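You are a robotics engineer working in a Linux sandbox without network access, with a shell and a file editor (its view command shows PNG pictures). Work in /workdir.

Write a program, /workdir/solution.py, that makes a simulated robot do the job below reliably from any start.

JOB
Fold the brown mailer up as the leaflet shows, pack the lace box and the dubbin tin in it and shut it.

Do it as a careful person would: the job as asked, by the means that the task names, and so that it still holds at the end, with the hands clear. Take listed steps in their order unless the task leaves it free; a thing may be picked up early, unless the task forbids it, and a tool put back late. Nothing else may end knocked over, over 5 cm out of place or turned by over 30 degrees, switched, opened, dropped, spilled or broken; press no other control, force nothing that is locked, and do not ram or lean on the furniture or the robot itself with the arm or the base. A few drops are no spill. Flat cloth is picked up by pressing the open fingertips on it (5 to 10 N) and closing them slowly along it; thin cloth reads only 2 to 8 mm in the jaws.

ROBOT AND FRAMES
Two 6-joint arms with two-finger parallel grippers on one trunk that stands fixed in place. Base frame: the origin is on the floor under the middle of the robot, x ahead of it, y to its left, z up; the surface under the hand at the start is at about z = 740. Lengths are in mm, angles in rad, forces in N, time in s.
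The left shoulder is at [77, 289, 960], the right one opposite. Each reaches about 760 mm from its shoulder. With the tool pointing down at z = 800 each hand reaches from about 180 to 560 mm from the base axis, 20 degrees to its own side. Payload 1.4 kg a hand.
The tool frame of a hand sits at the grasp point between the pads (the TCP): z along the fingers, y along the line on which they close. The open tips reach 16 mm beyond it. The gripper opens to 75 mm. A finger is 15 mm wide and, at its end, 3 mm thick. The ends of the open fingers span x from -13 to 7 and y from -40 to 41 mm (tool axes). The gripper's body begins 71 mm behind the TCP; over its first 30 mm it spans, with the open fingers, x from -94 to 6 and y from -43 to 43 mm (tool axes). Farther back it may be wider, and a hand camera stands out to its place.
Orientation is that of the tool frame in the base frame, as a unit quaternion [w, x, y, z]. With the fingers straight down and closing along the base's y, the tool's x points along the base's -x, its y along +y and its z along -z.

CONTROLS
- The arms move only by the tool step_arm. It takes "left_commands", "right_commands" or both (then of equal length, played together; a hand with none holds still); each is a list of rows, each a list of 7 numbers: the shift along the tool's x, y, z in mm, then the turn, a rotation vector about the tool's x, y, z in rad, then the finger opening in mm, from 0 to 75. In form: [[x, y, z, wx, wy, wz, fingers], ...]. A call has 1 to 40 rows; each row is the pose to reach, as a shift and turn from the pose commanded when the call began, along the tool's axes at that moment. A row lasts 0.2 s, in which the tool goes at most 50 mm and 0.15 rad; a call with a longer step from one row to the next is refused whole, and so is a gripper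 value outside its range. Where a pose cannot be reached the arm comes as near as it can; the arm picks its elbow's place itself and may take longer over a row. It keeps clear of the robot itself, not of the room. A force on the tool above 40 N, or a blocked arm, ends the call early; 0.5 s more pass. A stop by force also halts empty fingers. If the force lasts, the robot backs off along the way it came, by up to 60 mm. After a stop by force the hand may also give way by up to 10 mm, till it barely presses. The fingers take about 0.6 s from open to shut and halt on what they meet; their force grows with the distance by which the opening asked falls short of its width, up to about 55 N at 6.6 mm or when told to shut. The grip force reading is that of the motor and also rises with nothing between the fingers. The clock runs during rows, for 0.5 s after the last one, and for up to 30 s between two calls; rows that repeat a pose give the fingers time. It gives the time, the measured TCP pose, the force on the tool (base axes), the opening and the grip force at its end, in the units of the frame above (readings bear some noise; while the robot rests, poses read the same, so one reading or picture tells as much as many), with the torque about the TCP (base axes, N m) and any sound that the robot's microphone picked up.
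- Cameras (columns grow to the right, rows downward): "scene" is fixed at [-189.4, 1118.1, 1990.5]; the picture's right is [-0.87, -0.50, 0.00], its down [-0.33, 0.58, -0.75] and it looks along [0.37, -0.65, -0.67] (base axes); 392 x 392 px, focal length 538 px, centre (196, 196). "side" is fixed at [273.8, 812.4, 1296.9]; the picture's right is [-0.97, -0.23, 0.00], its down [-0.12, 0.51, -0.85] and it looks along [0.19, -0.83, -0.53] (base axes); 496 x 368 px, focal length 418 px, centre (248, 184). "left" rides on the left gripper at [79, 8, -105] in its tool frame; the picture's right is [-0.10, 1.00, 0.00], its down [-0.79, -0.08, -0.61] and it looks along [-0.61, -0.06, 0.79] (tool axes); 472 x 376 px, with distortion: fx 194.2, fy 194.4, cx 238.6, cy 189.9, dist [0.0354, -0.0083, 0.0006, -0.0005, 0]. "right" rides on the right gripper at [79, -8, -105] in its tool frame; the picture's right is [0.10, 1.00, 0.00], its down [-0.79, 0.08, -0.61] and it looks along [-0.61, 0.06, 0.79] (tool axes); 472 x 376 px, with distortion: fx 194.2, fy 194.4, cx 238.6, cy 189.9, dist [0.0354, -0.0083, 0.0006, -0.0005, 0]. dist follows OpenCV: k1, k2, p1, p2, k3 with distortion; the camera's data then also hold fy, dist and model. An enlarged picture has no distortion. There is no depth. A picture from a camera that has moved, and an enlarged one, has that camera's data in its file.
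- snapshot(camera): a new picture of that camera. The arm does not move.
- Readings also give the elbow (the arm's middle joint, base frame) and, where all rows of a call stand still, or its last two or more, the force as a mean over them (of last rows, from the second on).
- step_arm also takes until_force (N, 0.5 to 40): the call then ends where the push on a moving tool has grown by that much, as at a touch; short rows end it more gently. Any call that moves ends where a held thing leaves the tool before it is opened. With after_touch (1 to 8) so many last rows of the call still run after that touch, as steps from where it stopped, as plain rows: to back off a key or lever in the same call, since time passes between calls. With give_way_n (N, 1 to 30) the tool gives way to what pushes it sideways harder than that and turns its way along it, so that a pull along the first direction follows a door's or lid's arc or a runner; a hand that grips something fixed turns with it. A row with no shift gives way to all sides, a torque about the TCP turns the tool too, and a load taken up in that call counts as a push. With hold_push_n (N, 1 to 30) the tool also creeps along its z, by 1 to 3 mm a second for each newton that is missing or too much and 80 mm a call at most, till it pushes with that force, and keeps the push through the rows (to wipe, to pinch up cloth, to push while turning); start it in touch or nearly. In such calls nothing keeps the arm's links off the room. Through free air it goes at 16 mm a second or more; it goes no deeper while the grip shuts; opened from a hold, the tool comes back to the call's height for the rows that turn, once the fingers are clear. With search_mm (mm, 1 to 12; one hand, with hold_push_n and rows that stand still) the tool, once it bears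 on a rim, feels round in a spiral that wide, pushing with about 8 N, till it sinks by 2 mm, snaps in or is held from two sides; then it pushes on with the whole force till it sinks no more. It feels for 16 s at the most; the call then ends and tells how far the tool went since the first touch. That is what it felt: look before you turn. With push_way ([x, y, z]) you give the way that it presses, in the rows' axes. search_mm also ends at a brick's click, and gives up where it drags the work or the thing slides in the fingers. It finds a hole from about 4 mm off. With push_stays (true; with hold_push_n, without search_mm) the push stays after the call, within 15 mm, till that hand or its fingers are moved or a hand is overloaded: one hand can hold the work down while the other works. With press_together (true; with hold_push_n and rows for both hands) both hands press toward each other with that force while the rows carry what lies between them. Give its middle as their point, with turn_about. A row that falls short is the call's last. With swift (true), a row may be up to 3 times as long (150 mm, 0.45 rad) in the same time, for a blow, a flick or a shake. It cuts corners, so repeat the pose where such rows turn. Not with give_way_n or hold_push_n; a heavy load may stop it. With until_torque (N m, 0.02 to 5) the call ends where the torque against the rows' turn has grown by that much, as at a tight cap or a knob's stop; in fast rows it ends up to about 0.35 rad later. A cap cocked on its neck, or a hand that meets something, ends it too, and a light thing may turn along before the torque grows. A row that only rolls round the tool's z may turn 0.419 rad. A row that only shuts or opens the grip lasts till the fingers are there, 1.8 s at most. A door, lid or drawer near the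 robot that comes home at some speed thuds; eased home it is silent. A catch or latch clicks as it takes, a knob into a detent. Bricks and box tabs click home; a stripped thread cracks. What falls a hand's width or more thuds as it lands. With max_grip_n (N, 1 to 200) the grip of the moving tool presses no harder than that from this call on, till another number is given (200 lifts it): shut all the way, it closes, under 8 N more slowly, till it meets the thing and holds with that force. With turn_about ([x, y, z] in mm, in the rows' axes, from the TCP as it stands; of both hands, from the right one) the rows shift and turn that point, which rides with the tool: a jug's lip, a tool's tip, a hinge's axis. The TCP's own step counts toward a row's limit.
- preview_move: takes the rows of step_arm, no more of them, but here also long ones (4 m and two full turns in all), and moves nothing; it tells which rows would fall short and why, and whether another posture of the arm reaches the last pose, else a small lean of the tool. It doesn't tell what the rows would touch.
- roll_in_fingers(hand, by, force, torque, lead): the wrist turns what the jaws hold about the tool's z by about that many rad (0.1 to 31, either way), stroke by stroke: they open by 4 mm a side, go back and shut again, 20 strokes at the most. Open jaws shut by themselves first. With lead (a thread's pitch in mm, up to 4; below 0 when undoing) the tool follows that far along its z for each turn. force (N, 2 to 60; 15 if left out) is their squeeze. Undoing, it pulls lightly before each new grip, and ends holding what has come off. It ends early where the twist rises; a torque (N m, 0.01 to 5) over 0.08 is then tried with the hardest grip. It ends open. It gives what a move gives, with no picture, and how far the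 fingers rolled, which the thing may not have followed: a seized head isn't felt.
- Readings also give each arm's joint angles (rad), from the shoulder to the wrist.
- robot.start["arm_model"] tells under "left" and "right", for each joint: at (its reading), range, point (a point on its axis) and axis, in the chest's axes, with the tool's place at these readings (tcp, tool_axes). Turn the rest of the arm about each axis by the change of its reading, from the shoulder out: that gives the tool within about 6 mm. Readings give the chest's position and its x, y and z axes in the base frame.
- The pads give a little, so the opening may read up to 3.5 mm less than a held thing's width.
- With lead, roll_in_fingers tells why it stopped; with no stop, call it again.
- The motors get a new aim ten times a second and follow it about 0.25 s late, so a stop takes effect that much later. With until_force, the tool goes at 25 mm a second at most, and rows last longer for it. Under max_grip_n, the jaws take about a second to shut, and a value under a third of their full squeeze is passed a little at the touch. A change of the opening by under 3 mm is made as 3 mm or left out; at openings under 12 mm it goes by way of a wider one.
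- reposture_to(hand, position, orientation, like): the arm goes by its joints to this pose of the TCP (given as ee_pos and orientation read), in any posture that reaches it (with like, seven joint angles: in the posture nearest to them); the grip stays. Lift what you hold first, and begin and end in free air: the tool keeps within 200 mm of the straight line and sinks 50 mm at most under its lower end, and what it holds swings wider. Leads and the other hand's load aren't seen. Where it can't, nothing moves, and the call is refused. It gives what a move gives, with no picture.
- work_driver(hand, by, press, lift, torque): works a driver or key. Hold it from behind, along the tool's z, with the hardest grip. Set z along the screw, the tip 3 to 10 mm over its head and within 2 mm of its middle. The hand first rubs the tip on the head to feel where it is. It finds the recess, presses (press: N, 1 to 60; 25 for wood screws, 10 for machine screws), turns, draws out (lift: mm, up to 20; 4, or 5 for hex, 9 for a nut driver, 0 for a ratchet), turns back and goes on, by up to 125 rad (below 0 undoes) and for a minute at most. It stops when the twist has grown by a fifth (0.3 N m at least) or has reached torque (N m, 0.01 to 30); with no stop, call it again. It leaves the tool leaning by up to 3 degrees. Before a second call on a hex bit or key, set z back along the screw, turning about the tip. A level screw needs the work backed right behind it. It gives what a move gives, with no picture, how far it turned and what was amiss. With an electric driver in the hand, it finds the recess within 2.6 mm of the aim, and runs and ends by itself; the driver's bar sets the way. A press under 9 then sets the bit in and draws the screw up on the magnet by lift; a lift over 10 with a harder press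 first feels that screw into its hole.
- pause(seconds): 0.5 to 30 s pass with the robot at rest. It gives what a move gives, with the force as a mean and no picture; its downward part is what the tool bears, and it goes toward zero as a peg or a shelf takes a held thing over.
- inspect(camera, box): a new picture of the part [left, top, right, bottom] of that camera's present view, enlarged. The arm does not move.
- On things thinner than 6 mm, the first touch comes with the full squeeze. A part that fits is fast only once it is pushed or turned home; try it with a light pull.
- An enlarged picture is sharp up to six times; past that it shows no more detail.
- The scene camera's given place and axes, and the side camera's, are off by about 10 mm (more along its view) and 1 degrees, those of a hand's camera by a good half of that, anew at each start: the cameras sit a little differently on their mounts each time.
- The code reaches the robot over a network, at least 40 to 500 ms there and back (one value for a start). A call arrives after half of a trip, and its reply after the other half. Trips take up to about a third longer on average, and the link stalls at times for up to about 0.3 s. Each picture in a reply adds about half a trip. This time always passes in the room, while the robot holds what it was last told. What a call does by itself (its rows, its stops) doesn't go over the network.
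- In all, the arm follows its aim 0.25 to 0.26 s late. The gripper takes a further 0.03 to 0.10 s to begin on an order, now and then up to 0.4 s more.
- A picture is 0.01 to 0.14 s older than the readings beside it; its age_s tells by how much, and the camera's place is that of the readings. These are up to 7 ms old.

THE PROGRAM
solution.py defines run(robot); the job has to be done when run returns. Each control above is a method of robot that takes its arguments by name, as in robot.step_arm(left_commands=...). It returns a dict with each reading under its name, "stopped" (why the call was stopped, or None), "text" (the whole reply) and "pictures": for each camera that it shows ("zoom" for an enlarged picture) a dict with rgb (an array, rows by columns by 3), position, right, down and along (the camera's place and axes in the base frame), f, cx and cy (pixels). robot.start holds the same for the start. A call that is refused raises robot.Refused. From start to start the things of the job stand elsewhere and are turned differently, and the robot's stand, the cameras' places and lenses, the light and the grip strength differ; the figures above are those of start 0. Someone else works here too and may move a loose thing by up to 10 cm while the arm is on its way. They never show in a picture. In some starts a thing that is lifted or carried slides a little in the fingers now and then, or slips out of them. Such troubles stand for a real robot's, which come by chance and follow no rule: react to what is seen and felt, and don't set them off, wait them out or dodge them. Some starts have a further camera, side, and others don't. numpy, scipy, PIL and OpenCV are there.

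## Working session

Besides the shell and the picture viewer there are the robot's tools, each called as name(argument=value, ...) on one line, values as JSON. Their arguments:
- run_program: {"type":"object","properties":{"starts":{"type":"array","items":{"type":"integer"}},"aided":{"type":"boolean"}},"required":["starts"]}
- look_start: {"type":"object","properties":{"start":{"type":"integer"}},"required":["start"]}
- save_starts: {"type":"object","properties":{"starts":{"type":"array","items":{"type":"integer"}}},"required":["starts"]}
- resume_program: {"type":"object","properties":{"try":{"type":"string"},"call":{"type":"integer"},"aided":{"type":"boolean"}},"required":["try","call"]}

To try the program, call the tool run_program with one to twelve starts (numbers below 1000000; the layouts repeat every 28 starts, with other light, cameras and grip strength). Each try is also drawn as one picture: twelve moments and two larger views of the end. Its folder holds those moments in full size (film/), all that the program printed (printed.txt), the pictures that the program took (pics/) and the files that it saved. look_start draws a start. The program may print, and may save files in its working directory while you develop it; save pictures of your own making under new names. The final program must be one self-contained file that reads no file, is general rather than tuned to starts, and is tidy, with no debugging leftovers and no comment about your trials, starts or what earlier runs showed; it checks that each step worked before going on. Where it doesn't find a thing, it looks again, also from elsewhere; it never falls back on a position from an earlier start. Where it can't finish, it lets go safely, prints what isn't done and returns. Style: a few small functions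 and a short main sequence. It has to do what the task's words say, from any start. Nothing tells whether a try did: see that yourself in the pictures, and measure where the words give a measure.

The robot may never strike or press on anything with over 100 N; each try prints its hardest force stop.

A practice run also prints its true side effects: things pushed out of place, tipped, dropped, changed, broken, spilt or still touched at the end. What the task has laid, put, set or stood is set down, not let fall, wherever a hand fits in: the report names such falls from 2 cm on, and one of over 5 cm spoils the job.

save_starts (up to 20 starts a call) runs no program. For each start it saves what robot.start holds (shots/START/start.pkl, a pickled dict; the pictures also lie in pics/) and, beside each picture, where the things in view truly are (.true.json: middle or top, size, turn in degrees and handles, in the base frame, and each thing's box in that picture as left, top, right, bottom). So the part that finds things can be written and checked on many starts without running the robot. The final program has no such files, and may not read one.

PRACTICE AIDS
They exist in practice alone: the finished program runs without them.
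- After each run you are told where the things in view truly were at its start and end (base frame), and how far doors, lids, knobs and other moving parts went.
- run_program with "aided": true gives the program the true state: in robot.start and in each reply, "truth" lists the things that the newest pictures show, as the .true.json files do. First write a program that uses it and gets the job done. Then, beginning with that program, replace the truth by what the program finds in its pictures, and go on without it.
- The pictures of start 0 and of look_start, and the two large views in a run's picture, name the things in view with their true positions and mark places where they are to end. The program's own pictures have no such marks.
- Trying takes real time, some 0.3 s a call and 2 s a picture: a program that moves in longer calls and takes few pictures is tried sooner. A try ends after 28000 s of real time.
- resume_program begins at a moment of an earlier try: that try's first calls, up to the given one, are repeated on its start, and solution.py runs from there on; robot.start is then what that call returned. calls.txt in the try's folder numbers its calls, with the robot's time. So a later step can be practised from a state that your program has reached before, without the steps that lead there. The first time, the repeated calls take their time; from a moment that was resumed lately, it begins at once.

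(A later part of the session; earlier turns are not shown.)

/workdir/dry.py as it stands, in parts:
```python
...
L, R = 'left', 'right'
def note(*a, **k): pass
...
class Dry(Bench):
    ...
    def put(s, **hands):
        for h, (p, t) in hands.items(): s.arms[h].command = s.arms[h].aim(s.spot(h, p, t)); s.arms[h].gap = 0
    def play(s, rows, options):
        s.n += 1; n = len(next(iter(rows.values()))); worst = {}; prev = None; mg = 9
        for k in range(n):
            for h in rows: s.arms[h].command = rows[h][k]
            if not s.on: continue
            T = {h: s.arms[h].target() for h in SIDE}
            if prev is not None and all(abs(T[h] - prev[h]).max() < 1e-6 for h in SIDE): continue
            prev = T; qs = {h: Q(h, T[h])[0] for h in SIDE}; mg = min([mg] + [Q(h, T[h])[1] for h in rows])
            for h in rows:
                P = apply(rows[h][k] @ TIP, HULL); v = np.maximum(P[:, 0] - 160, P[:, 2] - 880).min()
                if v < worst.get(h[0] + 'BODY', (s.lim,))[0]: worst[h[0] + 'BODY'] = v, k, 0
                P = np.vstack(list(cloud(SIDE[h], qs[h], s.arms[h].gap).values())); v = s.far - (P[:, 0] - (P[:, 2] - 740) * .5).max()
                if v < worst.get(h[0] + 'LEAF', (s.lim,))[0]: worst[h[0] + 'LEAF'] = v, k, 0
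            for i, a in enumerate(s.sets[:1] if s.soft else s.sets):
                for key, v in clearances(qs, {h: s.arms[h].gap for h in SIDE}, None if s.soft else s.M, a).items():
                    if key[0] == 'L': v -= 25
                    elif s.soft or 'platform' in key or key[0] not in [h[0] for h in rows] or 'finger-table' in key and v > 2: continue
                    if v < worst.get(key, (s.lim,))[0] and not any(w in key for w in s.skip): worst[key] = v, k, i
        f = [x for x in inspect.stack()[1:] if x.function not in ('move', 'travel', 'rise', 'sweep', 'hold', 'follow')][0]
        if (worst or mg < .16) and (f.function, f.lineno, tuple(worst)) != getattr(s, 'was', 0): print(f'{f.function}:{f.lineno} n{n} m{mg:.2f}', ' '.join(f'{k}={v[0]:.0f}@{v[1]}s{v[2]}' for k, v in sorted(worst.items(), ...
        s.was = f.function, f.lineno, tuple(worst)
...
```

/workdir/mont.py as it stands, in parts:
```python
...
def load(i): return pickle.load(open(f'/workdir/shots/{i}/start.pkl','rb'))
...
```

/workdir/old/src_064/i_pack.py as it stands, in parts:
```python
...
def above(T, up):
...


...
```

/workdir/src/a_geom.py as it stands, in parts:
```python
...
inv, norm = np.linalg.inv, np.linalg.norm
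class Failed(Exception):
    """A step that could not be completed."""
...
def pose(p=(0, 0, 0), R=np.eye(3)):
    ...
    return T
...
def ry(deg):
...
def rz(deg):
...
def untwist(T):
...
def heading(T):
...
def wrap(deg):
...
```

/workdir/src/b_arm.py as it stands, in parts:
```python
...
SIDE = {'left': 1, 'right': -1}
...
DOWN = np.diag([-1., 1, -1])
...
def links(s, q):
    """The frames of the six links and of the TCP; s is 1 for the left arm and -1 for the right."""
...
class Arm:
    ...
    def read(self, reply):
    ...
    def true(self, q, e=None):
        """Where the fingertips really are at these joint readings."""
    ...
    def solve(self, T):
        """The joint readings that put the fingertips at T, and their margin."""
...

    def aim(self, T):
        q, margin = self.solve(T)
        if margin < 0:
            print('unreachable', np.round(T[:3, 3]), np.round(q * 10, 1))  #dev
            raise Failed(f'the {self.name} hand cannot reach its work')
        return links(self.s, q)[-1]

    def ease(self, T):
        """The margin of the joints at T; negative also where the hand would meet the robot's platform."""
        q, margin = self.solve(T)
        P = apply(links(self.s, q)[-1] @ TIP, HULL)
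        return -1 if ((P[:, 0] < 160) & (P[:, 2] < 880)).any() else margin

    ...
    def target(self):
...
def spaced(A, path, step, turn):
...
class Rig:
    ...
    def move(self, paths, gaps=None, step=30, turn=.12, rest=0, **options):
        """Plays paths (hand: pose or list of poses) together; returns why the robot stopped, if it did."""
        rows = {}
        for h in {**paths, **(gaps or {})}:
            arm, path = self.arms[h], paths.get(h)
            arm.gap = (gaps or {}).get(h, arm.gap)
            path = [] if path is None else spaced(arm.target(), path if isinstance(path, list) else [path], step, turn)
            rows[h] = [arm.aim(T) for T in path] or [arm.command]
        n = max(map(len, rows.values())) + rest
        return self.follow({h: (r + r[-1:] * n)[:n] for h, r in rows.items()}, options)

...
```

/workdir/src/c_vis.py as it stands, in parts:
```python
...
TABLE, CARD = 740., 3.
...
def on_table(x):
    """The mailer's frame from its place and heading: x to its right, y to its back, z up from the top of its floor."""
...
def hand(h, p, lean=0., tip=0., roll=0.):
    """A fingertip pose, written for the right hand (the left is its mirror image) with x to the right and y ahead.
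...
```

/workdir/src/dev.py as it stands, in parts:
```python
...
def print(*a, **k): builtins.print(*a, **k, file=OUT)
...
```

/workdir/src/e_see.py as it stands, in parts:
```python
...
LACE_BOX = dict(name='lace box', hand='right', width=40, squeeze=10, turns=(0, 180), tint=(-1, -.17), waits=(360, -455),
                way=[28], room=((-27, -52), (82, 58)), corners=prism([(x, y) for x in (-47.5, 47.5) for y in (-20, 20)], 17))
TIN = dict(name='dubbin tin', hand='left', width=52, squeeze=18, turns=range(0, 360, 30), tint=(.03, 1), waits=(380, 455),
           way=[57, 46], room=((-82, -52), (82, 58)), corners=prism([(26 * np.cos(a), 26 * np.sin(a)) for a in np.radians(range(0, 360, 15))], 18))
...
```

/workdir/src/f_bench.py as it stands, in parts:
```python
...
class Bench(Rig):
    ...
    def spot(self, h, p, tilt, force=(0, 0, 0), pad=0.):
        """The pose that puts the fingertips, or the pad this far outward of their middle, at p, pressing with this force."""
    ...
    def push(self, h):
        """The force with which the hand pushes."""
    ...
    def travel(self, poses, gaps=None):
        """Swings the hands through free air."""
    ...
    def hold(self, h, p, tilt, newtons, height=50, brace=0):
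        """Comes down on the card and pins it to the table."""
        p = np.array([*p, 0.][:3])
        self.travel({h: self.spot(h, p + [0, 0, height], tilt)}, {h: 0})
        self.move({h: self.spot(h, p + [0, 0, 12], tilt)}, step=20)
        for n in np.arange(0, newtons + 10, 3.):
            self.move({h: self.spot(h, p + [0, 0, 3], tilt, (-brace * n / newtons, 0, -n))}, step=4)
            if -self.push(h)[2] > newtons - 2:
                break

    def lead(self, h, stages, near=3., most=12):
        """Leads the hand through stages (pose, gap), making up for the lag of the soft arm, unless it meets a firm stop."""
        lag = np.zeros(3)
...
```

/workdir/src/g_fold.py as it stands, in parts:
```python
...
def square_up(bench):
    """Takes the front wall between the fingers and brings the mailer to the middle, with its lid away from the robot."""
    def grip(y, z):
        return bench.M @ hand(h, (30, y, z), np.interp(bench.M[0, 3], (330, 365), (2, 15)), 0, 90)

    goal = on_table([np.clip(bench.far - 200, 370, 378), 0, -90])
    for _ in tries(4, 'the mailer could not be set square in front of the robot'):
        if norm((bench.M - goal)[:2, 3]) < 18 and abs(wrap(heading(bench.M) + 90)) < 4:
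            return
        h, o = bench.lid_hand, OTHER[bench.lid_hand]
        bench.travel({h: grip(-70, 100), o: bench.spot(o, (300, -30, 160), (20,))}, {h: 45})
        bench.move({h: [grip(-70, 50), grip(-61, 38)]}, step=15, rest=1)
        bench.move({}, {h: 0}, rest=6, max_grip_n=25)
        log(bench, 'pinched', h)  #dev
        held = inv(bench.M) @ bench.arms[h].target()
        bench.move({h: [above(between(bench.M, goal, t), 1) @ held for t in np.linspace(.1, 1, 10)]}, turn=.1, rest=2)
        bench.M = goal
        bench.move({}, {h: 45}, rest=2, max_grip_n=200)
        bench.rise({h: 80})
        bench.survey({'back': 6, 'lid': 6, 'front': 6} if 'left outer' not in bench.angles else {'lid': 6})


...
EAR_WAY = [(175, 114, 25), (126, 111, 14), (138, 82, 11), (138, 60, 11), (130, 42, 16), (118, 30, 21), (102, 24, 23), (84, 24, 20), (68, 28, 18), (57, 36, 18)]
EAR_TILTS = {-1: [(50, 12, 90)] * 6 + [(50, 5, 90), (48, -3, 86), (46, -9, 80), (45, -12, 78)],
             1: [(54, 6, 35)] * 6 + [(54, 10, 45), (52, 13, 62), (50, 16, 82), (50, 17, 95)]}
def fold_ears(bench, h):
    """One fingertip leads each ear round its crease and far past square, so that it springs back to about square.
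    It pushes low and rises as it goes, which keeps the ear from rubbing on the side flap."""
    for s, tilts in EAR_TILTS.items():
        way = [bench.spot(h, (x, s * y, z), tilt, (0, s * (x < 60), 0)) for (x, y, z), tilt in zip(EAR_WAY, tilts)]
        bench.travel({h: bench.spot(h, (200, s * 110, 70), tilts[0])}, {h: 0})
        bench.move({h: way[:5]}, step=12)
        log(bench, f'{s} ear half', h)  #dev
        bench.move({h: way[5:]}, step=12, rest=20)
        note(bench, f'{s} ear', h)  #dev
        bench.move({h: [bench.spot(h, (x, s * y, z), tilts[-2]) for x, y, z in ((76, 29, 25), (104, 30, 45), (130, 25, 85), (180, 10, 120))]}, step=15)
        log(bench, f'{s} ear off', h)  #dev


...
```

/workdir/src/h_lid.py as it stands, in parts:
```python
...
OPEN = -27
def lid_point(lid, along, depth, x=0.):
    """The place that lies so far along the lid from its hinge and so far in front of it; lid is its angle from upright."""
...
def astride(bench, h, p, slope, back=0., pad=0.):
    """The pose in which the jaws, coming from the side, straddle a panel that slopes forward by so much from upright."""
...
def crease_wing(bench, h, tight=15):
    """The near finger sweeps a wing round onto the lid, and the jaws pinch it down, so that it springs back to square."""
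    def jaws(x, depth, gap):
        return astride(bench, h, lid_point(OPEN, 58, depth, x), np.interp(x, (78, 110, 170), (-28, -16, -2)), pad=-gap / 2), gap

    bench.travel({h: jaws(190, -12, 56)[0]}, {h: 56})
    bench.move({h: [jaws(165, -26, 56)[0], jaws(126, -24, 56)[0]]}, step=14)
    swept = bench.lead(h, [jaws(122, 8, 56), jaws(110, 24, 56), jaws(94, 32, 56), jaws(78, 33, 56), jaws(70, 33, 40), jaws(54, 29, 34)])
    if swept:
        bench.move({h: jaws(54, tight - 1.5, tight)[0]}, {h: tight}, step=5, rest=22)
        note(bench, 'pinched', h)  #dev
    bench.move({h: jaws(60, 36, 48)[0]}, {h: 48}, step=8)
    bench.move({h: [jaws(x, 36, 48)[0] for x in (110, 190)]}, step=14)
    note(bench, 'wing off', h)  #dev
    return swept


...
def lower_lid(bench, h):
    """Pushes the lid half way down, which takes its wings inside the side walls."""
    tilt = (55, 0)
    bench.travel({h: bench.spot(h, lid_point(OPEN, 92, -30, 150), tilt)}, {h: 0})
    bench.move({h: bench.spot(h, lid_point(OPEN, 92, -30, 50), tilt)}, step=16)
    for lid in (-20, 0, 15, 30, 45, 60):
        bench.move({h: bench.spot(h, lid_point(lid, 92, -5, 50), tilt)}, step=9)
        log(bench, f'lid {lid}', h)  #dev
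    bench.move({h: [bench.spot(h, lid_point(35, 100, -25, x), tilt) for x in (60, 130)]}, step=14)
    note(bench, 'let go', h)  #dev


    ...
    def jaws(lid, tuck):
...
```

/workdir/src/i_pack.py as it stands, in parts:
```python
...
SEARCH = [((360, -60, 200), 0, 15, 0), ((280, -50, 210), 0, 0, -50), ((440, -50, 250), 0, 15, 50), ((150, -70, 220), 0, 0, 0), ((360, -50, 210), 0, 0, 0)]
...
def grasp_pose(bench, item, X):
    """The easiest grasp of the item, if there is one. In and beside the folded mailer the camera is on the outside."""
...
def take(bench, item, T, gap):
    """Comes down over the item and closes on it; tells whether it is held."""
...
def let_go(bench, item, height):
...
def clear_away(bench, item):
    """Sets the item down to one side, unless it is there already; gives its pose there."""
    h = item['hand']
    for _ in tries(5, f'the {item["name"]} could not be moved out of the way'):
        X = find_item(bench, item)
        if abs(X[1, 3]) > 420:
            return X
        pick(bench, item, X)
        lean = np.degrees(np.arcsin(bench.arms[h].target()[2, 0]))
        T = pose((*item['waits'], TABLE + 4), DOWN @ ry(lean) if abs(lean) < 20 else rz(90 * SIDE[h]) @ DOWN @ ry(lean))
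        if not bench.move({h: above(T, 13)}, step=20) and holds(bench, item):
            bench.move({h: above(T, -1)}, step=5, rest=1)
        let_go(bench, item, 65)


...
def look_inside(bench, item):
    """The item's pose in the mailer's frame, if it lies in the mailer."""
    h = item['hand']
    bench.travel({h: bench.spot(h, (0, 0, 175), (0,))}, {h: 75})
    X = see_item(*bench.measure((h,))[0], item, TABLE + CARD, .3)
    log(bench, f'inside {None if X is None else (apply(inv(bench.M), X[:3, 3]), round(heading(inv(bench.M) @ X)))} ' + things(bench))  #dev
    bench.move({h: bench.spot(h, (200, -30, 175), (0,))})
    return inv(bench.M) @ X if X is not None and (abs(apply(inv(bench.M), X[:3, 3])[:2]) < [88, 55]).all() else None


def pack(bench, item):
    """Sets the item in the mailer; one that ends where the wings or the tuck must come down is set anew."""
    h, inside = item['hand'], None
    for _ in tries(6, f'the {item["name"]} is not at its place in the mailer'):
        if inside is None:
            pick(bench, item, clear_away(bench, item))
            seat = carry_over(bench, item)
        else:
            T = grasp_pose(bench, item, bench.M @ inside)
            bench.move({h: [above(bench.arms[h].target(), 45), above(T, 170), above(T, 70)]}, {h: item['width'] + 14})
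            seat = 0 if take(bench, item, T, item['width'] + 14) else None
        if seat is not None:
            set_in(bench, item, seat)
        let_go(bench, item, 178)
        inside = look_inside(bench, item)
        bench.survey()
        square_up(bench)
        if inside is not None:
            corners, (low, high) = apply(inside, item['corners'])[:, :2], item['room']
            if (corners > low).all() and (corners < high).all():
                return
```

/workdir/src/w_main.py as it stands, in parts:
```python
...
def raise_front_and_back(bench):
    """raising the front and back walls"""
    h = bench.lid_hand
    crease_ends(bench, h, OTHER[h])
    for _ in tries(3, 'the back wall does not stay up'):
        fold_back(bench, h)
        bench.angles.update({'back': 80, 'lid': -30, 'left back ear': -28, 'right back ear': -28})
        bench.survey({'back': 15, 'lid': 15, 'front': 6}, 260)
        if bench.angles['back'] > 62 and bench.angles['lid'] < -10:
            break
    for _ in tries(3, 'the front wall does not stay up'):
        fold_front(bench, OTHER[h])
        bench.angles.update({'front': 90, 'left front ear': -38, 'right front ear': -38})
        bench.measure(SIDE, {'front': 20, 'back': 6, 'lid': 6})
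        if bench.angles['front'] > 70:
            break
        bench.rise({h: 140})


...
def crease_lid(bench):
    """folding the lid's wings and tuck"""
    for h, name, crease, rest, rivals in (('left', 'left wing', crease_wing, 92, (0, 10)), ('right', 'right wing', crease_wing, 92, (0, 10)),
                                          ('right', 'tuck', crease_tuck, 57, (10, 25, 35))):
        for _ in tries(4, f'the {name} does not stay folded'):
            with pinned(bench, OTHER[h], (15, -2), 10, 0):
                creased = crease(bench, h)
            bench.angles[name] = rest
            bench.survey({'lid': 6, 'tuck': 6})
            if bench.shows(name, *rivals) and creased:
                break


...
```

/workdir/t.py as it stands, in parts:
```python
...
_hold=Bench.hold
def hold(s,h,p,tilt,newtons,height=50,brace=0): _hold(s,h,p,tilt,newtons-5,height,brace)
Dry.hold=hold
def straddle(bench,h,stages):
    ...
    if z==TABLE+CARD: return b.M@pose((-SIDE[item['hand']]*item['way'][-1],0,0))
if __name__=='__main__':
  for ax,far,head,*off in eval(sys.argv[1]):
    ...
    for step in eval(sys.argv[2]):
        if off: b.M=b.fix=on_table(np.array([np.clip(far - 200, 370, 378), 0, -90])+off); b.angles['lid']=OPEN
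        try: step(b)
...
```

```bash
cd /workdir && python3 - <<'E'
def sub(f, a, b, n=1):
    s = open(f).read(); assert s.count(a) >= 1, (f, a); open(f, 'w').write(s.replace(a, b, n))
sub('src/f_bench.py', """            if -self.push(h)[2] > newtons - 2:
                break
""", """            if -self.push(h)[2] > newtons - 2:
                break
        if -self.push(h)[2] < newtons / 3:
            raise Failed('the mailer could not be pinned to the table')
""")
sub('t.py', "def hold(s,h,p,tilt,newtons,height=50,brace=0): _hold(s,h,p,tilt,newtons-5,height,brace)", """def hold(s,h,p,tilt,newtons,height=50,brace=0):
    with suppress(Failed): _hold(s,h,p,tilt,newtons-5,height,brace)""")
E
sed -i 's/    with suppress(Failed): _hold(s,h,p,tilt,newtons-5,height,brace)/    try: _hold(s,h,p,tilt,newtons-5,height,brace)\n    except Failed as e:\n        if "pinned" not in str(e): raise/' t.py
(for o in "(370,568,0,-12,12,3.9)" "(370,700,0,17,0,-3.9)" "(370,700,0,12,12,3.9)" "(370,700,0,12,-12,-3.9)" "(370,568,0,-17,0,-3.9)" "(370,700,0,12,12,-3.9)"; do python3 t.py "[$o]" "STEPS[2:]" 4 > /tmp/o_$(echo $o | md5sum | cut -c1-6).txt & done; wait); cat /tmp/o_*.txt | grep -v "arc 18" | cut -c1-150; rm /tmp/o_*.txt
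```

```text
===== 370 700 0 [12, 12, -3.9]
fold_ears:114 n17 m0.07 
crease_wing:29 n19 m0.11 
unreachable [532. 129. 839.] [  0.7  12.7   5.1  15.5   5.2 -15.6]
FAILED crease_lid the left hand cannot reach its work ['crease_lid:74', 'crease_wing:30']
let_go:58 n10 m0.05 
unreachable [382. -14. 919.] [ 7.5  8.9  7.  15.4 15.7 -2.3]
FAILED pack_lace_box the right hand cannot reach its work ['pack_lace_box:83', 'pack:147', 'look_inside:126', 'travel:36']
pick:70 n19 m0.13 
carry_over:109 n7 m0.56 Lwrist-Rbody=-25@4s0 Lwrist-Rfinger=-24@2s0 Lbody-Rbody=-24@2s0 Lbody-Rfinger=-24@5s0 Lwrist-Rwrist=-24@5s0
lead:61 n3 m0.57 Lwrist-Rbody=-25@1s0 Lbody-Rfinger=-24@2s0 Lwrist-Rfinger=-24@2s0 Lbody-Rbody=-24@2s0 Lwrist-Rcam=-24@2s0
lead:61 n6 m0.61 Lbody-Rfinger=-25@1s0 Lwrist-Rbody=-24@0s0 Lwrist-Rfinger=-24@4s0 Lwrist-Rcam=-24@2s0 Lwrist-Rwrist=-24@1s0
lead:61 n2 m0.72 Lwrist-Rbody=-24@0s0 Lwrist-Rfinger=-24@0s0 Lbody-Rfinger=-18@0s0 Lwrist-Rcam=-16@1s0 Lwrist-Rwrist=-9@0s0
set_in:120 n3 m0.73 Lwrist-Rbody=-24@0s0 Lwrist-Rfinger=-24@1s0 Lbody-Rfinger=-18@0s0 Lwrist-Rcam=-12@0s0 Lwrist-Rwrist=-6@0s0
let_go:56 n4 m0.74 Lwrist-Rfinger=-24@0s0 Lwrist-Rbody=-24@0s0 Lbody-Rfinger=-17@0s0 Lwrist-Rcam=-8@0s0 Lwrist-Rwrist=-4@0s0
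let_go:58 n10 m0.17 Lwrist-Rbody=-25@2s0 Lwrist-Rwrist=-25@6s0 Lbody-Rcam=-24@5s0 Lwrist-Rfinger=-24@2s0 Lcam-Rbody=-24@7s0
look_inside:126 n16 m0.00 Lbody-Rbody=-25@15s0 Lfinger-Rbody=-25@6s0 Lcam-Rbody=-25@9s0 Lbody-Rwrist=-25@8s0 Lwrist-Rwrist=-25@6s0
look_inside:129 n7 m0.10 Lbody-Rbody=-25@1s0 Lwrist-Rbody=-25@0s0 Lfinger-Rfinger=-24@1s0 Lbody-Rwrist=-24@1s0 Lwrist-Rwrist=-24@0s0
survey:9 n22 m0.07 
tuck_in:80 n22 m0.16 
===== 370 700 0 [12, -12, -3.9]
fold_ears:114 n17 m0.08 
crease_wing:30 n6 m0.06 
lead:61 n5 m0.15 
let_go:58 n10 m0.12 
look_inside:126 n15 m0.03 
look_inside:129 n7 m0.13 
let_go:58 n10 m0.11 
unreachable [388.  20. 921.] [ 7.3  9.   6.8 15.5 15.7 -2.2]
FAILED pack_tin the left hand cannot reach its work ['pack_tin:88', 'pack:147', 'look_inside:126', 'travel:36']
shut:95 n22 m0.15 
===== 370 700 0 [12, 12, 3.9]
fold_ears:114 n17 m0.08 
crease_wing:30 n6 m0.06 
lead:61 n5 m0.15 
let_go:58 n10 m0.05 
unreachable [388. -15. 919.] [ 7.6  8.9  6.9 15.4 15.7 -4.6]
FAILED pack_lace_box the right hand cannot reach its work ['pack_lace_box:83', 'pack:147', 'look_inside:126', 'travel:36']
carry_over:109 n7 m0.55 Lwrist-Rfinger=-24@5s0 Lwrist-Rbody=-24@3s0 Lwrist-Rwrist=-24@4s0 Lbody-Rbody=-24@2s0 Lbody-Rfinger=-24@5s0
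lead:61 n3 m0.57 Lbody-Rfinger=-24@2s0 Lbody-Rbody=-24@2s0 Lwrist-Rbody=-24@0s0 Lwrist-Rfinger=-24@0s0 Lwrist-Rwrist=-24@2s0
lead:61 n6 m0.61 Lbody-Rfinger=-24@1s0 Lwrist-Rbody=-24@5s0 Lwrist-Rcam=-24@2s0 Lwrist-Rfinger=-24@0s0 Lwrist-Rwrist=-24@1s0
lead:61 n2 m0.72 Lwrist-Rbody=-24@0s0 Lwrist-Rfinger=-24@0s0 Lbody-Rfinger=-18@0s0 Lwrist-Rcam=-15@1s0 Lwrist-Rwrist=-9@1s0
set_in:120 n3 m0.73 Lwrist-Rfinger=-25@1s0 Lwrist-Rbody=-24@1s0 Lbody-Rfinger=-18@0s0 Lwrist-Rcam=-11@0s0 Lwrist-Rwrist=-7@0s0
let_go:56 n4 m0.74 Lwrist-Rfinger=-25@0s0 Lwrist-Rbody=-24@0s0 Lbody-Rfinger=-17@0s0 Lwrist-Rcam=-7@0s0 Lwrist-Rwrist=-5@0s0
let_go:58 n10 m0.17 Lwrist-Rfinger=-25@0s0 Lwrist-Rwrist=-25@6s0 Lbody-Rcam=-24@5s0 Lwrist-Rbody=-24@3s0 Lcam-Rbody=-24@7s0
look_inside:126 n16 m0.03 Lbody-Rbody=-25@15s0 Lfinger-Rbody=-25@7s0 Lbody-Rcam=-25@10s0 Lfinger-Rfinger=-25@0s0 Lwrist-Rwrist=-25@2s0
look_inside:129 n7 m0.13 Lbody-Rbody=-25@1s0 Lwrist-Rbody=-25@1s0 Lwrist-Rwrist=-25@1s0 Lfinger-Rfinger=-24@1s0 Lfinger-Rbody=-24@0s0
survey:9 n20 m0.08 
unreachable [ 527. -129.  873.] [ 0.5 12.6  4.8 14.1  6.1 -0.4]
FAILED shut the right hand cannot reach its work ['shut:97', 'lower_lid:62', 'travel:36']
===== 370 568 0 [-12, 12, 3.9]
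fold_ears:113 n17 m0.11 lBODY=-3@10s0
unreachable [233. 184. 777.] [  0.8  -1.   30.7  -3.    7.8 -11.3]
FAILED turn_ears_in the left hand cannot reach its work ['turn_ears_in:41', 'fold_ears:114']
pinned:97 n22 m0.16 lBODY=1@7s0
pinned:97 n6 m0.94 Lbody-Rbody=-4@5s0 Lbody-Rwrist=-2@2s0 Lfinger-Rbody=3@5s0
pinned:97 n3 m0.93 Lbody-Rbody=-6@2s0 Lfinger-Rbody=3@0s0 Lwrist-Rwrist=4@2s0
pinned:97 n1 m0.93 Lbody-Rbody=-6@0s0 Lwrist-Rwrist=3@0s0
seat_tabs:176 n1 m0.75 lBODY=-3@0s0
seat_tabs:177 n4 m0.75 lBODY=-3@0s0
roll_side:162 n4 m0.77 lBODY=-3@1s0
let_go:58 n10 m0.15 
look_inside:126 n15 m0.06 
look_inside:129 n7 m0.15 
look_inside:126 n16 m0.14 
===== 370 700 0 [17, 0, -3.9]
fold_ears:114 n17 m0.10 
crease_wing:29 n19 m0.14 
unreachable [537. 117. 839.] [  1.   13.3   3.9  15.7   5.1 -15.2]
FAILED crease_lid the left hand cannot reach its work ['crease_lid:74', 'crease_wing:30']
let_go:58 n10 m0.07 
unreachable [386. -18. 919.] [ 7.   9.   6.9 15.4 15.7  1.4]
FAILED pack_lace_box the right hand cannot reach its work ['pack_lace_box:83', 'pack:147', 'look_inside:126', 'travel:36']
carry_over:109 n7 m0.52 Lwrist-Rbody=-25@3s0 Lwrist-Rfinger=-24@4s0 Lbody-Rbody=-24@2s0 Lbody-Rfinger=-24@5s0 Lwrist-Rwrist=-24@4s0
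lead:61 n3 m0.54 Lwrist-Rbody=-25@2s0 Lbody-Rfinger=-24@2s0 Lbody-Rbody=-24@2s0 Lwrist-Rwrist=-24@2s0 Lwrist-Rfinger=-24@2s0
lead:61 n6 m0.57 Lbody-Rfinger=-24@1s0 Lwrist-Rbody=-24@4s0 Lwrist-Rfinger=-24@1s0 Lwrist-Rcam=-24@2s0 Lwrist-Rwrist=-24@1s0
lead:61 n2 m0.68 Lwrist-Rbody=-24@0s0 Lwrist-Rfinger=-24@1s0 Lbody-Rfinger=-18@0s0 Lwrist-Rcam=-16@1s0 Lwrist-Rwrist=-7@1s0
set_in:120 n3 m0.69 Lwrist-Rbody=-24@1s0 Lwrist-Rfinger=-24@1s0 Lbody-Rfinger=-18@0s0 Lwrist-Rcam=-12@0s0 Lwrist-Rwrist=-4@0s0
let_go:56 n4 m0.70 Lwrist-Rbody=-24@0s0 Lwrist-Rfinger=-24@0s0 Lbody-Rfinger=-17@0s0 Lwrist-Rcam=-8@0s0 Lwrist-Rwrist=-2@0s0
let_go:58 n10 m0.13 Lwrist-Rwrist=-25@6s0 Lbody-Rcam=-24@5s0 Lwrist-Rfinger=-24@2s0 Lcam-Rbody=-24@7s0 Lbody-Rwrist=-24@9s0
unreachable [391.  27. 920.] [ 7.   8.8  7.1 15.3 15.7 -0.6]
FAILED pack_tin the left hand cannot reach its work ['pack_tin:88', 'pack:147', 'look_inside:126', 'travel:36']
shut:95 n22 m0.16 Lbody-Rfinger=-25@10s0 Lcam-Rbody=-25@2s0 Lfinger-Rfinger=-24@2s0 Lbody-Rwrist=-24@7s0 Lwrist-Rbody=-24@2s0
lower_lid:62 n20 m0.09 
===== 370 568 0 [-17, 0, -3.9]
fold_ears:114 n17 m0.10 
fold_ears:113 n15 m0.07 rBODY=-18@10s0
unreachable [ 228. -177.  786.] [  1.4  -2.2  30.8  -2.4   8.1 -10.5]
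FAILED turn_ears_in the right hand cannot reach its work ['turn_ears_in:41', 'fold_ears:114']
raise_flap:260 n15 m0.10 rBODY=-34@7s0
raise_flap:260 n7 m0.49 rBODY=4@6s0
square_walls:126 n13 m0.21 rBODY=-18@6s0
square_walls:127 n13 m0.14 
square_walls:129 n13 m0.14 
roll_side:153 n8 m0.55 rBODY=-0@7s0
roll_side:154 n4 m0.52 rBODY=-0@0s0
roll_side:155 n16 m0.41 rBODY=1@0s0
seat_tabs:172 n13 m0.88 rBODY=-0@9s0
seat_tabs:176 n1 m0.77 rBODY=-7@0s0
seat_tabs:177 n4 m0.77 rBODY=-7@0s0
roll_side:162 n4 m0.79 rBODY=-8@1s0
press_home:185 n5 m0.57 rBODY=2@3s0
seat_tabs:176 n1 m0.78 lBODY=4@0s0
seat_tabs:177 n4 m0.78 lBODY=4@0s0
roll_side:162 n4 m0.80 lBODY=4@1s0
look_inside:126 n15 m0.13 
look_inside:126 n16 m0.11 
```

```bash
cd /workdir && python3 - <<'E'
def sub(f, a, b, n=1):
    s = open(f).read(); assert s.count(a) >= 1, (f, a); open(f, 'w').write(s.replace(a, b, n))
def between(f, a, z, b):
    s = open(f).read(); i = s.index(a); j = s.index(z, i) if z else len(s); open(f, 'w').write(s[:i] + b + s[j:])
f='src/g_fold.py'
sub(f, "    goal = on_table([np.clip(bench.far - 200, 370, 378), 0, -90])\n", "    goal = on_table([376, 0, -90])\n")
sub(f, "if norm((bench.M - goal)[:2, 3]) < 18 and abs(wrap(heading(bench.M) + 90)) < 4:", "if (abs(untwist(inv(goal) @ bench.M))[[0, 1, 5]] < [20, 11, 3.5]).all():")
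sub(f, "EAR_TILTS = {-1: [(50, 12, 90)] * 6 +", "EAR_TILTS = {-1: [(50, 0, 90)] + [(50, 12, 90)] * 5 +")
sub(f, "(200, s * 110, 70), tilts[0]", "(190, s * 104, 70), tilts[0]")
f='src/h_lid.py'
between(f, "    def jaws(x, depth, gap):", "    note(bench, 'wing off'", '''    def jaws(x, depth, gap=56):
        slope = np.interp(x - 2 * min(depth, 0), (78, 110, 170), (-28, -16, 0))
        return astride(bench, h, lid_point(OPEN, 58, depth, x), slope, pad=-gap / 2), gap

    bench.travel({h: jaws(190, -12)[0]}, {h: 56})
    bench.move({h: [jaws(165, -26)[0], jaws(126, -24)[0]]}, step=14)
    swept = bench.lead(h, [jaws(122, 8), jaws(110, 24), jaws(94, 32), jaws(78, 33), jaws(70, 33, 40), jaws(54, 29, 34)])
    if swept:
        bench.move({h: jaws(54, tight - 1.5, tight)[0]}, {h: tight}, step=5, rest=22)
        note(bench, 'pinched', h)  #dev
        bench.move({h: jaws(60, 36, 48)[0]}, {h: 48}, step=8)
    bench.move({h: [jaws(x, 36, 48)[0] for x in (110, 190)] if swept else jaws(190, 8)[0]}, step=14)
''')
sub(f, '''    tilt = (55, 0)
    bench.travel({h: bench.spot(h, lid_point(OPEN, 92, -30, 150), tilt)}, {h: 0})
    bench.move({h: bench.spot(h, lid_point(OPEN, 92, -30, 50), tilt)}, step=16)
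''', '''    tilt = (55, 0)
    bench.travel({h: bench.spot(h, lid_point(OPEN, 92, -30, 150), (55, 12))}, {h: 0})
    bench.move({h: bench.spot(h, lid_point(OPEN, 92, -30, 50), (55, 7))}, step=16)
''')
f='src/i_pack.py'
sub(f, '''    bench.travel({h: bench.spot(h, (0, 0, 175), (0,))}, {h: 75})''', '''    bench.move({h: bench.spot(h, (15, -5, 170), (12, 10))}, {h: 75})''')
sub(f, "bench.move({h: bench.spot(h, (200, -30, 175), (0,))})", "bench.move({h: bench.spot(h, (200, -30, 170), (12, 10))})")
sub(f, "let_go(bench, item, 178)", "let_go(bench, item, 148)")
sub(f, "[above(bench.arms[h].target(), 45), above(T, 170), above(T, 70)]", "[bench.spot(h, (200, -30, 170), (12, 10)), bench.spot(h, (15, -5, 170), (12, 10)), above(T, 140), above(T, 70)]")
sub('t.py', "np.clip(far - 200, 370, 378)", "376")
E
(for o in "(370,568,0,-11,18,3.4)" "(370,568,0,-11,-18,-3.4)"  "(370,700,0,11,18,3.4)" "(370,700,0,11,-18,-3.4)" "(370,568,0,-11,18,-3.4)" "(370,700,0,11,18,-3.4)" "(370,700,0,11,-18,3.4)"; do python3 t.py "[$o]" "STEPS[2:]" 4 > /tmp/o_$(echo $o | md5sum | cut -c1-6).txt & done; wait); cat /tmp/o_*.txt | grep -v "arc 18" | cut -c1-110; rm /tmp/o_*.txt
```

```text
===== 370 568 0 [-11, 18, 3.4]
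FAILED turn_ears_in the mailer could not be set square in front of the robot ['turn_ears_in:40', '__enter__:14
FAILED lock_sides the mailer could not be set square in front of the robot ['lock_sides:53', '__enter__:141', 
FAILED crease_lid the mailer could not be set square in front of the robot ['crease_lid:73', '__enter__:141', 
FAILED pack_lace_box the mailer could not be set square in front of the robot ['pack_lace_box:83', 'pack:149']
FAILED pack_tin the mailer could not be set square in front of the robot ['pack_tin:88', 'pack:149']
FAILED shut the mailer could not be set square in front of the robot ['shut:94']
===== 370 700 0 [11, -18, 3.4]
FAILED turn_ears_in the mailer could not be set square in front of the robot ['turn_ears_in:40', '__enter__:14
FAILED lock_sides the mailer could not be set square in front of the robot ['lock_sides:53', '__enter__:141', 
FAILED crease_lid the mailer could not be set square in front of the robot ['crease_lid:73', '__enter__:141', 
FAILED pack_lace_box the mailer could not be set square in front of the robot ['pack_lace_box:83', 'pack:149']
FAILED pack_tin the mailer could not be set square in front of the robot ['pack_tin:88', 'pack:149']
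FAILED shut the mailer could not be set square in front of the robot ['shut:94']
===== 370 700 0 [11, -18, -3.4]
FAILED turn_ears_in the mailer could not be set square in front of the robot ['turn_ears_in:40', '__enter__:14
FAILED lock_sides the mailer could not be set square in front of the robot ['lock_sides:53', '__enter__:141', 
FAILED crease_lid the mailer could not be set square in front of the robot ['crease_lid:73', '__enter__:141', 
FAILED pack_lace_box the mailer could not be set square in front of the robot ['pack_lace_box:83', 'pack:149']
FAILED pack_tin the mailer could not be set square in front of the robot ['pack_tin:88', 'pack:149']
FAILED shut the mailer could not be set square in front of the robot ['shut:94']
===== 370 568 0 [-11, 18, -3.4]
FAILED turn_ears_in the mailer could not be set square in front of the robot ['turn_ears_in:40', '__enter__:14
FAILED lock_sides the mailer could not be set square in front of the robot ['lock_sides:53', '__enter__:141', 
FAILED crease_lid the mailer could not be set square in front of the robot ['crease_lid:73', '__enter__:141', 
FAILED pack_lace_box the mailer could not be set square in front of the robot ['pack_lace_box:83', 'pack:149']
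FAILED pack_tin the mailer could not be set square in front of the robot ['pack_tin:88', 'pack:149']
FAILED shut the mailer could not be set square in front of the robot ['shut:94']
===== 370 700 0 [11, 18, -3.4]
FAILED turn_ears_in the mailer could not be set square in front of the robot ['turn_ears_in:40', '__enter__:14
FAILED lock_sides the mailer could not be set square in front of the robot ['lock_sides:53', '__enter__:141', 
FAILED crease_lid the mailer could not be set square in front of the robot ['crease_lid:73', '__enter__:141', 
FAILED pack_lace_box the mailer could not be set square in front of the robot ['pack_lace_box:83', 'pack:149']
FAILED pack_tin the mailer could not be set square in front of the robot ['pack_tin:88', 'pack:149']
FAILED shut the mailer could not be set square in front of the robot ['shut:94']
===== 370 700 0 [11, 18, 3.4]
FAILED turn_ears_in the mailer could not be set square in front of the robot ['turn_ears_in:40', '__enter__:14
FAILED lock_sides the mailer could not be set square in front of the robot ['lock_sides:53', '__enter__:141', 
FAILED crease_lid the mailer could not be set square in front of the robot ['crease_lid:73', '__enter__:141', 
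FAILED pack_lace_box the mailer could not be set square in front of the robot ['pack_lace_box:83', 'pack:149']
FAILED pack_tin the mailer could not be set square in front of the robot ['pack_tin:88', 'pack:149']
FAILED shut the mailer could not be set square in front of the robot ['shut:94']
===== 370 568 0 [-11, -18, -3.4]
FAILED turn_ears_in the mailer could not be set square in front of the robot ['turn_ears_in:40', '__enter__:14
FAILED lock_sides the mailer could not be set square in front of the robot ['lock_sides:53', '__enter__:141', 
FAILED crease_lid the mailer could not be set square in front of the robot ['crease_lid:73', '__enter__:141', 
FAILED pack_lace_box the mailer could not be set square in front of the robot ['pack_lace_box:83', 'pack:149']
FAILED pack_tin the mailer could not be set square in front of the robot ['pack_tin:88', 'pack:149']
FAILED shut the mailer could not be set square in front of the robot ['shut:94']
```

```bash
cd /workdir && (for o in "(370,568,0,-10.9,18,3.4)" "(370,568,0,-10.9,-18,-3.4)"  "(370,700,0,10.9,18,3.4)" "(370,568,0,-10.9,18,-3.4)" "(370,700,0,10.9,18,-3.4)" "(370,700,0,10.9,-18,3.4)"; do python3 t.py "[$o]" "STEPS[2:]" 0 > /tmp/o_$(echo $o | md5sum | cut -c1-6).txt & done; wait); cat /tmp/o_*.txt | grep -v "arc 18" | grep -v "m0.1[0-9] $" | cut -c1-100; rm /tmp/o_*.txt
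```

```text
===== 370 568 0 [-10.9, 18, -3.4]
fold_ears:114 n17 m0.05 
square_walls:126 n13 m0.24 rBODY=-7@4s0
===== 370 568 0 [-10.9, -18, -3.4]
fold_ears:114 n17 m0.01 
square_walls:126 n14 m0.27 rBODY=-7@5s0
===== 370 700 0 [10.9, 18, -3.4]
unreachable [472.  91. 858.] [  1.6  11.3   7.8  15.4   4.8 -13.8]
FAILED crease_lid the left hand cannot reach its work ['crease_lid:74', 'crease_wing:32', 'lead:61']
===== 370 568 0 [-10.9, 18, 3.4]
fold_ears:114 n17 m0.01 
===== 370 700 0 [10.9, 18, 3.4]
===== 370 700 0 [10.9, -18, 3.4]
unreachable [472. -91. 858.] [  1.6  11.3   7.8  15.4   4.8 -13.8]
FAILED crease_lid the right hand cannot reach its work ['crease_lid:74', 'crease_wing:32', 'lead:61'
carry_over:109 n8 m0.52 Lwrist-Rwrist=-24@6s0 Lwrist-Rfinger=-24@6s0 Lwrist-Rbody=-24@5s0 Lbody-Rbod
lead:61 n3 m0.54 Lwrist-Rfinger=-24@1s0 Lwrist-Rbody=-24@2s0 Lbody-Rbody=-24@1s0 Lwrist-Rwrist=-24@1
lead:61 n6 m0.57 Lbody-Rbody=-25@5s0 Lwrist-Rbody=-24@5s0 Lbody-Rfinger=-24@5s0 Lwrist-Rwrist=-24@1s
lead:61 n3 m0.66 Lbody-Rbody=-25@0s0 Lwrist-Rbody=-24@1s0 Lbody-Rfinger=-24@0s0 Lbody-Rwrist=-24@0s0
set_in:120 n3 m0.71 Lbody-Rbody=-25@1s0 Lbody-Rwrist=-25@1s0 Lwrist-Rwrist=-24@0s0 Lfinger-Rfinger=-
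let_go:56 n4 m0.72 Lbody-Rbody=-25@0s0 Lbody-Rwrist=-25@0s0 Lbody-Rfinger=-24@0s0 Lwrist-Rwrist=-24@
let_go:58 n8 m0.27 Lbody-Rbody=-25@0s0 Lbody-Rfinger=-25@0s0 Lwrist-Rbody=-24@3s0 Lwrist-Rfinger=-24
look_inside:126 n14 m0.27 Lwrist-Rfinger=-25@10s0 Lwrist-Rbody=-24@2s0 Lbody-Rfinger=-23@6s0
look_inside:129 n7 m0.60 Lwrist-Rfinger=-21@0s0
```

```bash
cd /workdir && python3 - <<'E'
def sub(f, a, b, n=1):
    s = open(f).read(); assert s.count(a) >= 1, (f, a); open(f, 'w').write(s.replace(a, b, n))
def between(f, a, z, b):
    s = open(f).read(); i = s.index(a); j = s.index(z, i) if z else len(s); open(f, 'w').write(s[:i] + b + s[j:])
f='src/b_arm.py'
between(f, "    def aim(self, T):", "    def ease(self", '''    def aim(self, T):
        """The command that puts the fingertips at T; at the edge of the arm's reach the hand is tipped a little."""
        for tip in sorted(range(-12, 13), key=abs):
            q, margin = self.solve(pose(T[:3, 3], ry(tip) @ T[:3, :3]))
            if margin > 0:
                if tip: print('   tipped', tip, np.round(T[:3, 3]))  #dev
                return links(self.s, q)[-1]
        print('unreachable', np.round(T[:3, 3]), np.round(q * 10, 1))  #dev
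        raise Failed(f'the {self.name} hand cannot reach its work')

''')
sub(f, "rows[h] = [arm.aim(T) for T in path] or [arm.command]", "rows[h] = spaced(arm.command, map(arm.aim, path), 49.5, .149) or [arm.command]")
E
(for o in "(370,700,0,10.9,18,-3.4)" ; do python3 t.py "[$o]" "STEPS[2:]" 0 > /tmp/o_$(echo $o | md5sum | cut -c1-6).txt & done; wait); cat /tmp/o_*.txt | grep -v "arc 18" | grep -v "m0.1[0-9] $" | cut -c1-100; rm /tmp/o_*.txt
cat > t6.py <<'E'
src=open('/workdir/t.py').read().replace("__name__=='__main__'","0"); exec(src)
box={f'{h} {p}':90 for h in SIDE for p in ('outer','top','inner','front ear','back ear')}|dict(front=90,back=90,lid=-27,tuck=15)
def new(an):
    global b
    b=Dry(on_table([376,0,-90]),0); b.lim=9; b.angles=dict(an); b.sets=[an]; b.put(left=((200,-30,130),(15,)),right=((200,-30,130),(15,))); return b
full=box|{'left wing':93,'right wing':93,'tuck':57}
print('pack'); new(full); b.skip=('finger-table',); pack(b,LACE_BOX); pack(b,TIN)
print('lower'); new(full); b.skip=('finger-lid',); b.sets=[full]
_m=b.move; b.travel({R: b.spot(R, lid_point(OPEN, 92, -30, 150), (55, 12))}, {R: 0}); b.move({R: b.spot(R, lid_point(OPEN, 92, -30, 50), (55, 7))}, step=16)
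print('regrip'); new(full)
for item,p,a in ((LACE_BOX,(40,-14,0),8),(TIN,(-60,-15,0),0),(LACE_BOX,(150,-19,-3),10),(TIN,(-130,-19,-3),0)):
    new(full); h=item['hand']; X=b.M@pose(p,rz(a)); X=X if item is LACE_BOX else pose(X[:3,3]); T=grasp_pose(b,item,X); print(item['name'],p,(inv(b.M)@T)[:3,0],(inv(b.M)@T)[:3,2])
    if abs(p[0])<90:
        b.move({h: [b.spot(h, (200, -30, 170), (12, 10)), b.spot(h, (15, -5, 170), (12, 10)), above(T, 140), above(T, 70)]}, {h: item['width'] + 14}); take(b,item,T,item['width']+14)
    else:
        b.travel({h: on_table([400, 0, -90]) @ hand(h, *SEARCH[0])}, {h: 75}); find_item=lambda b,i: X; it=iter([X,pose((*item['waits'],TABLE))]); find_item=lambda b,i: next(it); see_item=lambda *a: X; clear_away(b,item)
print('search'); new(full)
for v in SEARCH: b.travel({R: on_table([400, 0, -90]) @ hand(R, *v)}, {R: 75})
print('square'); new(full); b.M=on_table([402,30,-83]); square_up(b)
E
python3 t6.py | cut -c1-170
```

```text
===== 370 700 0 [10.9, 18, -3.4]
   tipped -1 [472.  91. 858.]
pack
lead:61 n6 m0.56 rwrist-tuck=9@5s0
let_go:56 n4 m0.71 rfinger-lid=9@0s0 rfinger-back=9@0s0
let_go:58 n8 m0.25 rwrist-tuck=9@1s0
look_inside:126 n14 m0.26 rfinger-tuck=2@3s0
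lead:61 n6 m0.61 lwrist-tuck=7@5s0
let_go:56 n4 m0.75 lfinger-lid=3@0s0 lfinger-back=3@0s0 lfinger-front=5@0s0
let_go:58 n8 m0.29 lfinger-lid=7@0s0 lfinger-back=7@0s0 lwrist-tuck=7@1s0 lfinger-front=9@0s0
look_inside:126 n14 m0.29 lfinger-tuck=2@3s0
lower
<module>:9 n7 m0.61 rfinger-tuck=4@6s0 rfinger-right wing=7@6s0
regrip
lace box (40, -14, 0) [1.  0.1 0. ] [ 0.  0. -1.]
lead:61 n6 m0.59 rfinger-front=3@5s0
dubbin tin (-60, -15, 0) [-1.  0.  0.] [ 0.  0. -1.]
lead:61 n6 m0.62 lfinger-front=0@5s0
lace box (150, -19, -3) [ 0.8  0.1 -0.6] [-0.6 -0.1 -0.8]
unreachable [ 357. -199.  757.] [  1.2   8.3  16.3  12.3  10.3 -22. ]Traceback (most recent call last):
  File "/workdir/t6.py", line 16, in <module>
    b.travel({h: on_table([400, 0, -90]) @ hand(h, *SEARCH[0])}, {h: 75}); find_item=lambda b,i: X; it=iter([X,pose((*item['waits'],TABLE))]); find_item=lambda b,i: next(it); see_item=lambda *a: X; clear_away(b,item)
                                                                                                                                                                                                      ~~~~~~~~~~^^^^^^^^
  File "/workdir/src/i_pack.py", line 91, in clear_away
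    if not bench.move({h: above(T, 13)}, step=20) and holds(bench, item):
           ~~~~~~~~~~^^^^^^^^^^^^^^^^^^^^^^^^^^^^
  File "/workdir/src/b_arm.py", line 162, in move
    rows[h] = spaced(arm.command, map(arm.aim, path), 49.5, .149) or [arm.command]
              ~~~~~~^^^^^^^^^^^^^^^^^^^^^^^^^^^^^^^^^^^^^^^^^^^^^
  File "/workdir/src/b_arm.py", line 130, in spaced
    for B in path:
             ^^^^
  File "/workdir/src/b_arm.py", line 101, in aim
    raise Failed(f'the {self.name} hand cannot reach its work')
Failed: the right hand cannot reach its work
```

```bash
cd /workdir && python3 - <<'E'
def sub(f, a, b, n=1):
    s = open(f).read(); assert s.count(a) >= 1, (f, a); open(f, 'w').write(s.replace(a, b, n))
f='src/i_pack.py'
sub(f, '''        lean = np.degrees(np.arcsin(bench.arms[h].target()[2, 0]))
        T = pose((*item['waits'], TABLE + 4), DOWN @ ry(lean) if abs(lean) < 20 else rz(90 * SIDE[h]) @ DOWN @ ry(lean))
''', '''        R = bench.arms[h].target()[:3, :3]
        T = pose((*item['waits'], TABLE + 4), R if R[2, 2] > -.9 else DOWN)
''')
sub(f, "bench.move({h: bench.spot(h, (15, -5, 170), (12, 10))}, {h: 75})", "bench.move({h: [bench.spot(h, (15, -22, 172), (12, 10, 90)), bench.spot(h, (15, -8, 172), (12, 10))]}, {h: 75})")
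sub(f, "(200, -30, 170), (12, 10))})", "(200, -30, 172), (12, 10))})")
sub(f, "[bench.spot(h, (200, -30, 170), (12, 10)), bench.spot(h, (15, -5, 170), (12, 10)), above(T, 140), above(T, 70)]", "[bench.spot(h, (x, -25, 150), (12, 10, 90)) for x in (200, 40)] + [above(T, 120), above(T, 70)]")
f='src/h_lid.py'
sub(f, "(55, 12))}, {h: 0})", "(55, 8))}, {h: 0})")
sub(f, "lid_point(OPEN, 92, -30, 50), (55, 7))", "lid_point(OPEN, 92, -30, 50), tilt)")
f='t6.py'
sub(f, "[b.spot(h, (200, -30, 170), (12, 10)), b.spot(h, (15, -5, 170), (12, 10)), above(T, 140), above(T, 70)]", "[b.spot(h, (x, -25, 150), (12, 10, 90)) for x in (200, 40)] + [above(T, 120), above(T, 70)]")
sub(f, "(55, 12))", "(55, 8))"); sub(f, "(55, 7))", "(55, 0))")
E
python3 t6.py | cut -c1-170; cat > t7.py <<'E'
src=open('/workdir/t.py').read().replace("__name__=='__main__'","0"); exec(src)
import json
b=Dry(on_table([376,0,-90]),0)
for s in range(28):
    T={}
    for f in glob.glob(f'/workdir/shots/{s}/pics/*.true.json'):
        d=json.load(open(f)); d=d if isinstance(d,list) else d.get('things',d)
        for t in d: T[t['name']]=t
    o=f"{s} M{T['brown mailer'].get('centre')} {T['brown mailer'].get('yaw')}"
    for item in (LACE_BOX,TIN):
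        t=T[item['name']]; X=pose((*t['centre'][:2],TABLE),rz(t['yaw'] if item is LACE_BOX else 0)); g=grasp_pose(b,item,X)
        o+=f" | {t['centre'][:2]} {t['yaw']} {'DRAW' if g is None else round(b.arms[item['hand']].ease(g),2)}"
    print(o.replace('.0',''))
E
python3 t7.py
```

```text
pack
lead:61 n6 m0.56 rwrist-tuck=9@5s0
let_go:56 n4 m0.71 rfinger-lid=9@0s0 rfinger-back=9@0s0
let_go:58 n8 m0.25 rwrist-tuck=9@1s0
lead:61 n6 m0.61 lwrist-tuck=7@5s0
let_go:56 n4 m0.75 lfinger-lid=3@0s0 lfinger-back=3@0s0 lfinger-front=5@0s0
let_go:58 n8 m0.29 lfinger-lid=7@0s0 lfinger-back=7@0s0 lwrist-tuck=7@1s0 lfinger-front=9@0s0
lower
<module>:9 n7 m0.59 rfinger-tuck=9@6s0
regrip
lace box (40, -14, 0) [1.  0.1 0. ] [ 0.  0. -1.]
lead:61 n6 m0.59 rfinger-front=3@5s0
dubbin tin (-60, -15, 0) [-1.  0.  0.] [ 0.  0. -1.]
lead:61 n6 m0.62 lfinger-front=0@5s0
lace box (150, -19, -3) [ 0.8  0.1 -0.6] [-0.6 -0.1 -0.8]
   tipped 12 [ 359. -322.  757.]
unreachable [ 359. -341.  757.] [ -3.    7.6  17.2  11.5  10.9 -21.1]
0 M[411, -49, 741] -98 | [647, -268] -96 DRAW | [428, 370] 167 0.81
1 M[370, 117, 741] -55 | [363, -327] -73 0.94 | [442, 393] 23 0.75
2 M[452, 69, 741] -95 | [356, -232] -14 1 | [345, 272] -42 0.97
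3 M[394, 240, 741] -163 | [410, -202] -34 0.87 | [405, 451] 77 0.8
4 M[352, 96, 741] -56 | [472, -184] -105 0.7 | [340, 409] -47 0.99
5 M[285, 86, 741] -89 | [510, -162] -46 0.52 | [516, 395] 150 0.59
6 M[428, 200, 741] -63 | [443, -226] -121 0.8 | [463, 590] 93 0.48
7 M[374, -22, 741] -121 | [360, -422] -114 0.66 | [326, 346] 160 0.89
8 M[375, 101, 741] 8 | [238, -240] -26 DRAW | [268, 479] -75 0.91
9 M[474, 91, 741] -168 | [351, -239] 70 0.94 | [528, 380] 169 0.57
10 M[352, -7, 741] -10 | [373, -262] 90 0.74 | [449, 437] -158 0.69
11 M[480, 35, 741] -123 | [475, -301] -83 0.72 | [478, 407] 147 0.62
12 M[475, 191, 741] -5 | [338, -212] 77 0.91 | [279, 384] -114 0.7
13 M[391, 108, 741] -96 | [450, -204] 176 0.73 | [441, 453] -129 0.69
14 M[357, 102, 741] -74 | [367, -225] -137 0.97 | [390, 407] -96 0.88
15 M[521, 51, 741] 5 | [547, -247] -143 DRAW | [493, 399] -5 0.56
16 M[275, -59, 741] -64 | [196, -397] 70 DRAW | [419, 413] -59 0.8
17 M[472, -21, 741] -54 | [424, -321] -128 0.88 | [582, 330] 136 DRAW
18 M[281, 70, 741] -92 | [435, -204] 51 0.79 | [317, 392] -66 0.91
19 M[376, 106, 741] -72 | [405, -188] 175 0.85 | [395, 449] -101 0.83
20 M[396, 31, 741] -67 | [379, -369] 46 0.98 | [540, 377] -180 0.42
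21 M[450, 192, 741] -120 | [620, -231] 42 DRAW | [350, 535] -81 0.81
22 M[415, 87, 741] 64 | [291, -228] -125 0.73 | [401, 434] 137 0.83
23 M[452, 126, 741] -122 | [492, -250] 163 0.61 | [461, 512] -73 0.6
24 M[463, 93, 741] -37 | [663, -252] -107 DRAW | [417, 391] 25 0.83
25 M[339, 119, 741] -92 | [377, -214] 41 0.94 | [567, 534] 24 DRAW
26 M[381, 172, 741] -103 | [343, -178] -90 0.96 | [571, 560] 59 DRAW
27 M[283, 152, 741] -101 | [264, -181] -121 0.72 | [347, 457] 129 0.93Traceback (most recent call last):
  File "/workdir/t6.py", line 16, in <module>
    b.travel({h: on_table([400, 0, -90]) @ hand(h, *SEARCH[0])}, {h: 75}); find_item=lambda b,i: X; it=iter([X,pose((*item['waits'],TABLE))]); find_item=lambda b,i: next(it); see_item=lambda *a: X; clear_away(b,item)
                                                                                                                                                                                                      ~~~~~~~~~~^^^^^^^^
  File "/workdir/src/i_pack.py", line 91, in clear_away
    if not bench.move({h: above(T, 13)}, step=20) and holds(bench, item):
           ~~~~~~~~~~^^^^^^^^^^^^^^^^^^^^^^^^^^^^
  File "/workdir/src/b_arm.py", line 162, in move
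    rows[h] = spaced(arm.command, map(arm.aim, path), 49.5, .149) or [arm.command]
              ~~~~~~^^^^^^^^^^^^^^^^^^^^^^^^^^^^^^^^^^^^^^^^^^^^^
  File "/workdir/src/b_arm.py", line 130, in spaced
    for B in path:
             ^^^^
  File "/workdir/src/b_arm.py", line 101, in aim
    raise Failed(f'the {self.name} hand cannot reach its work')
Failed: the right hand cannot reach its work
```

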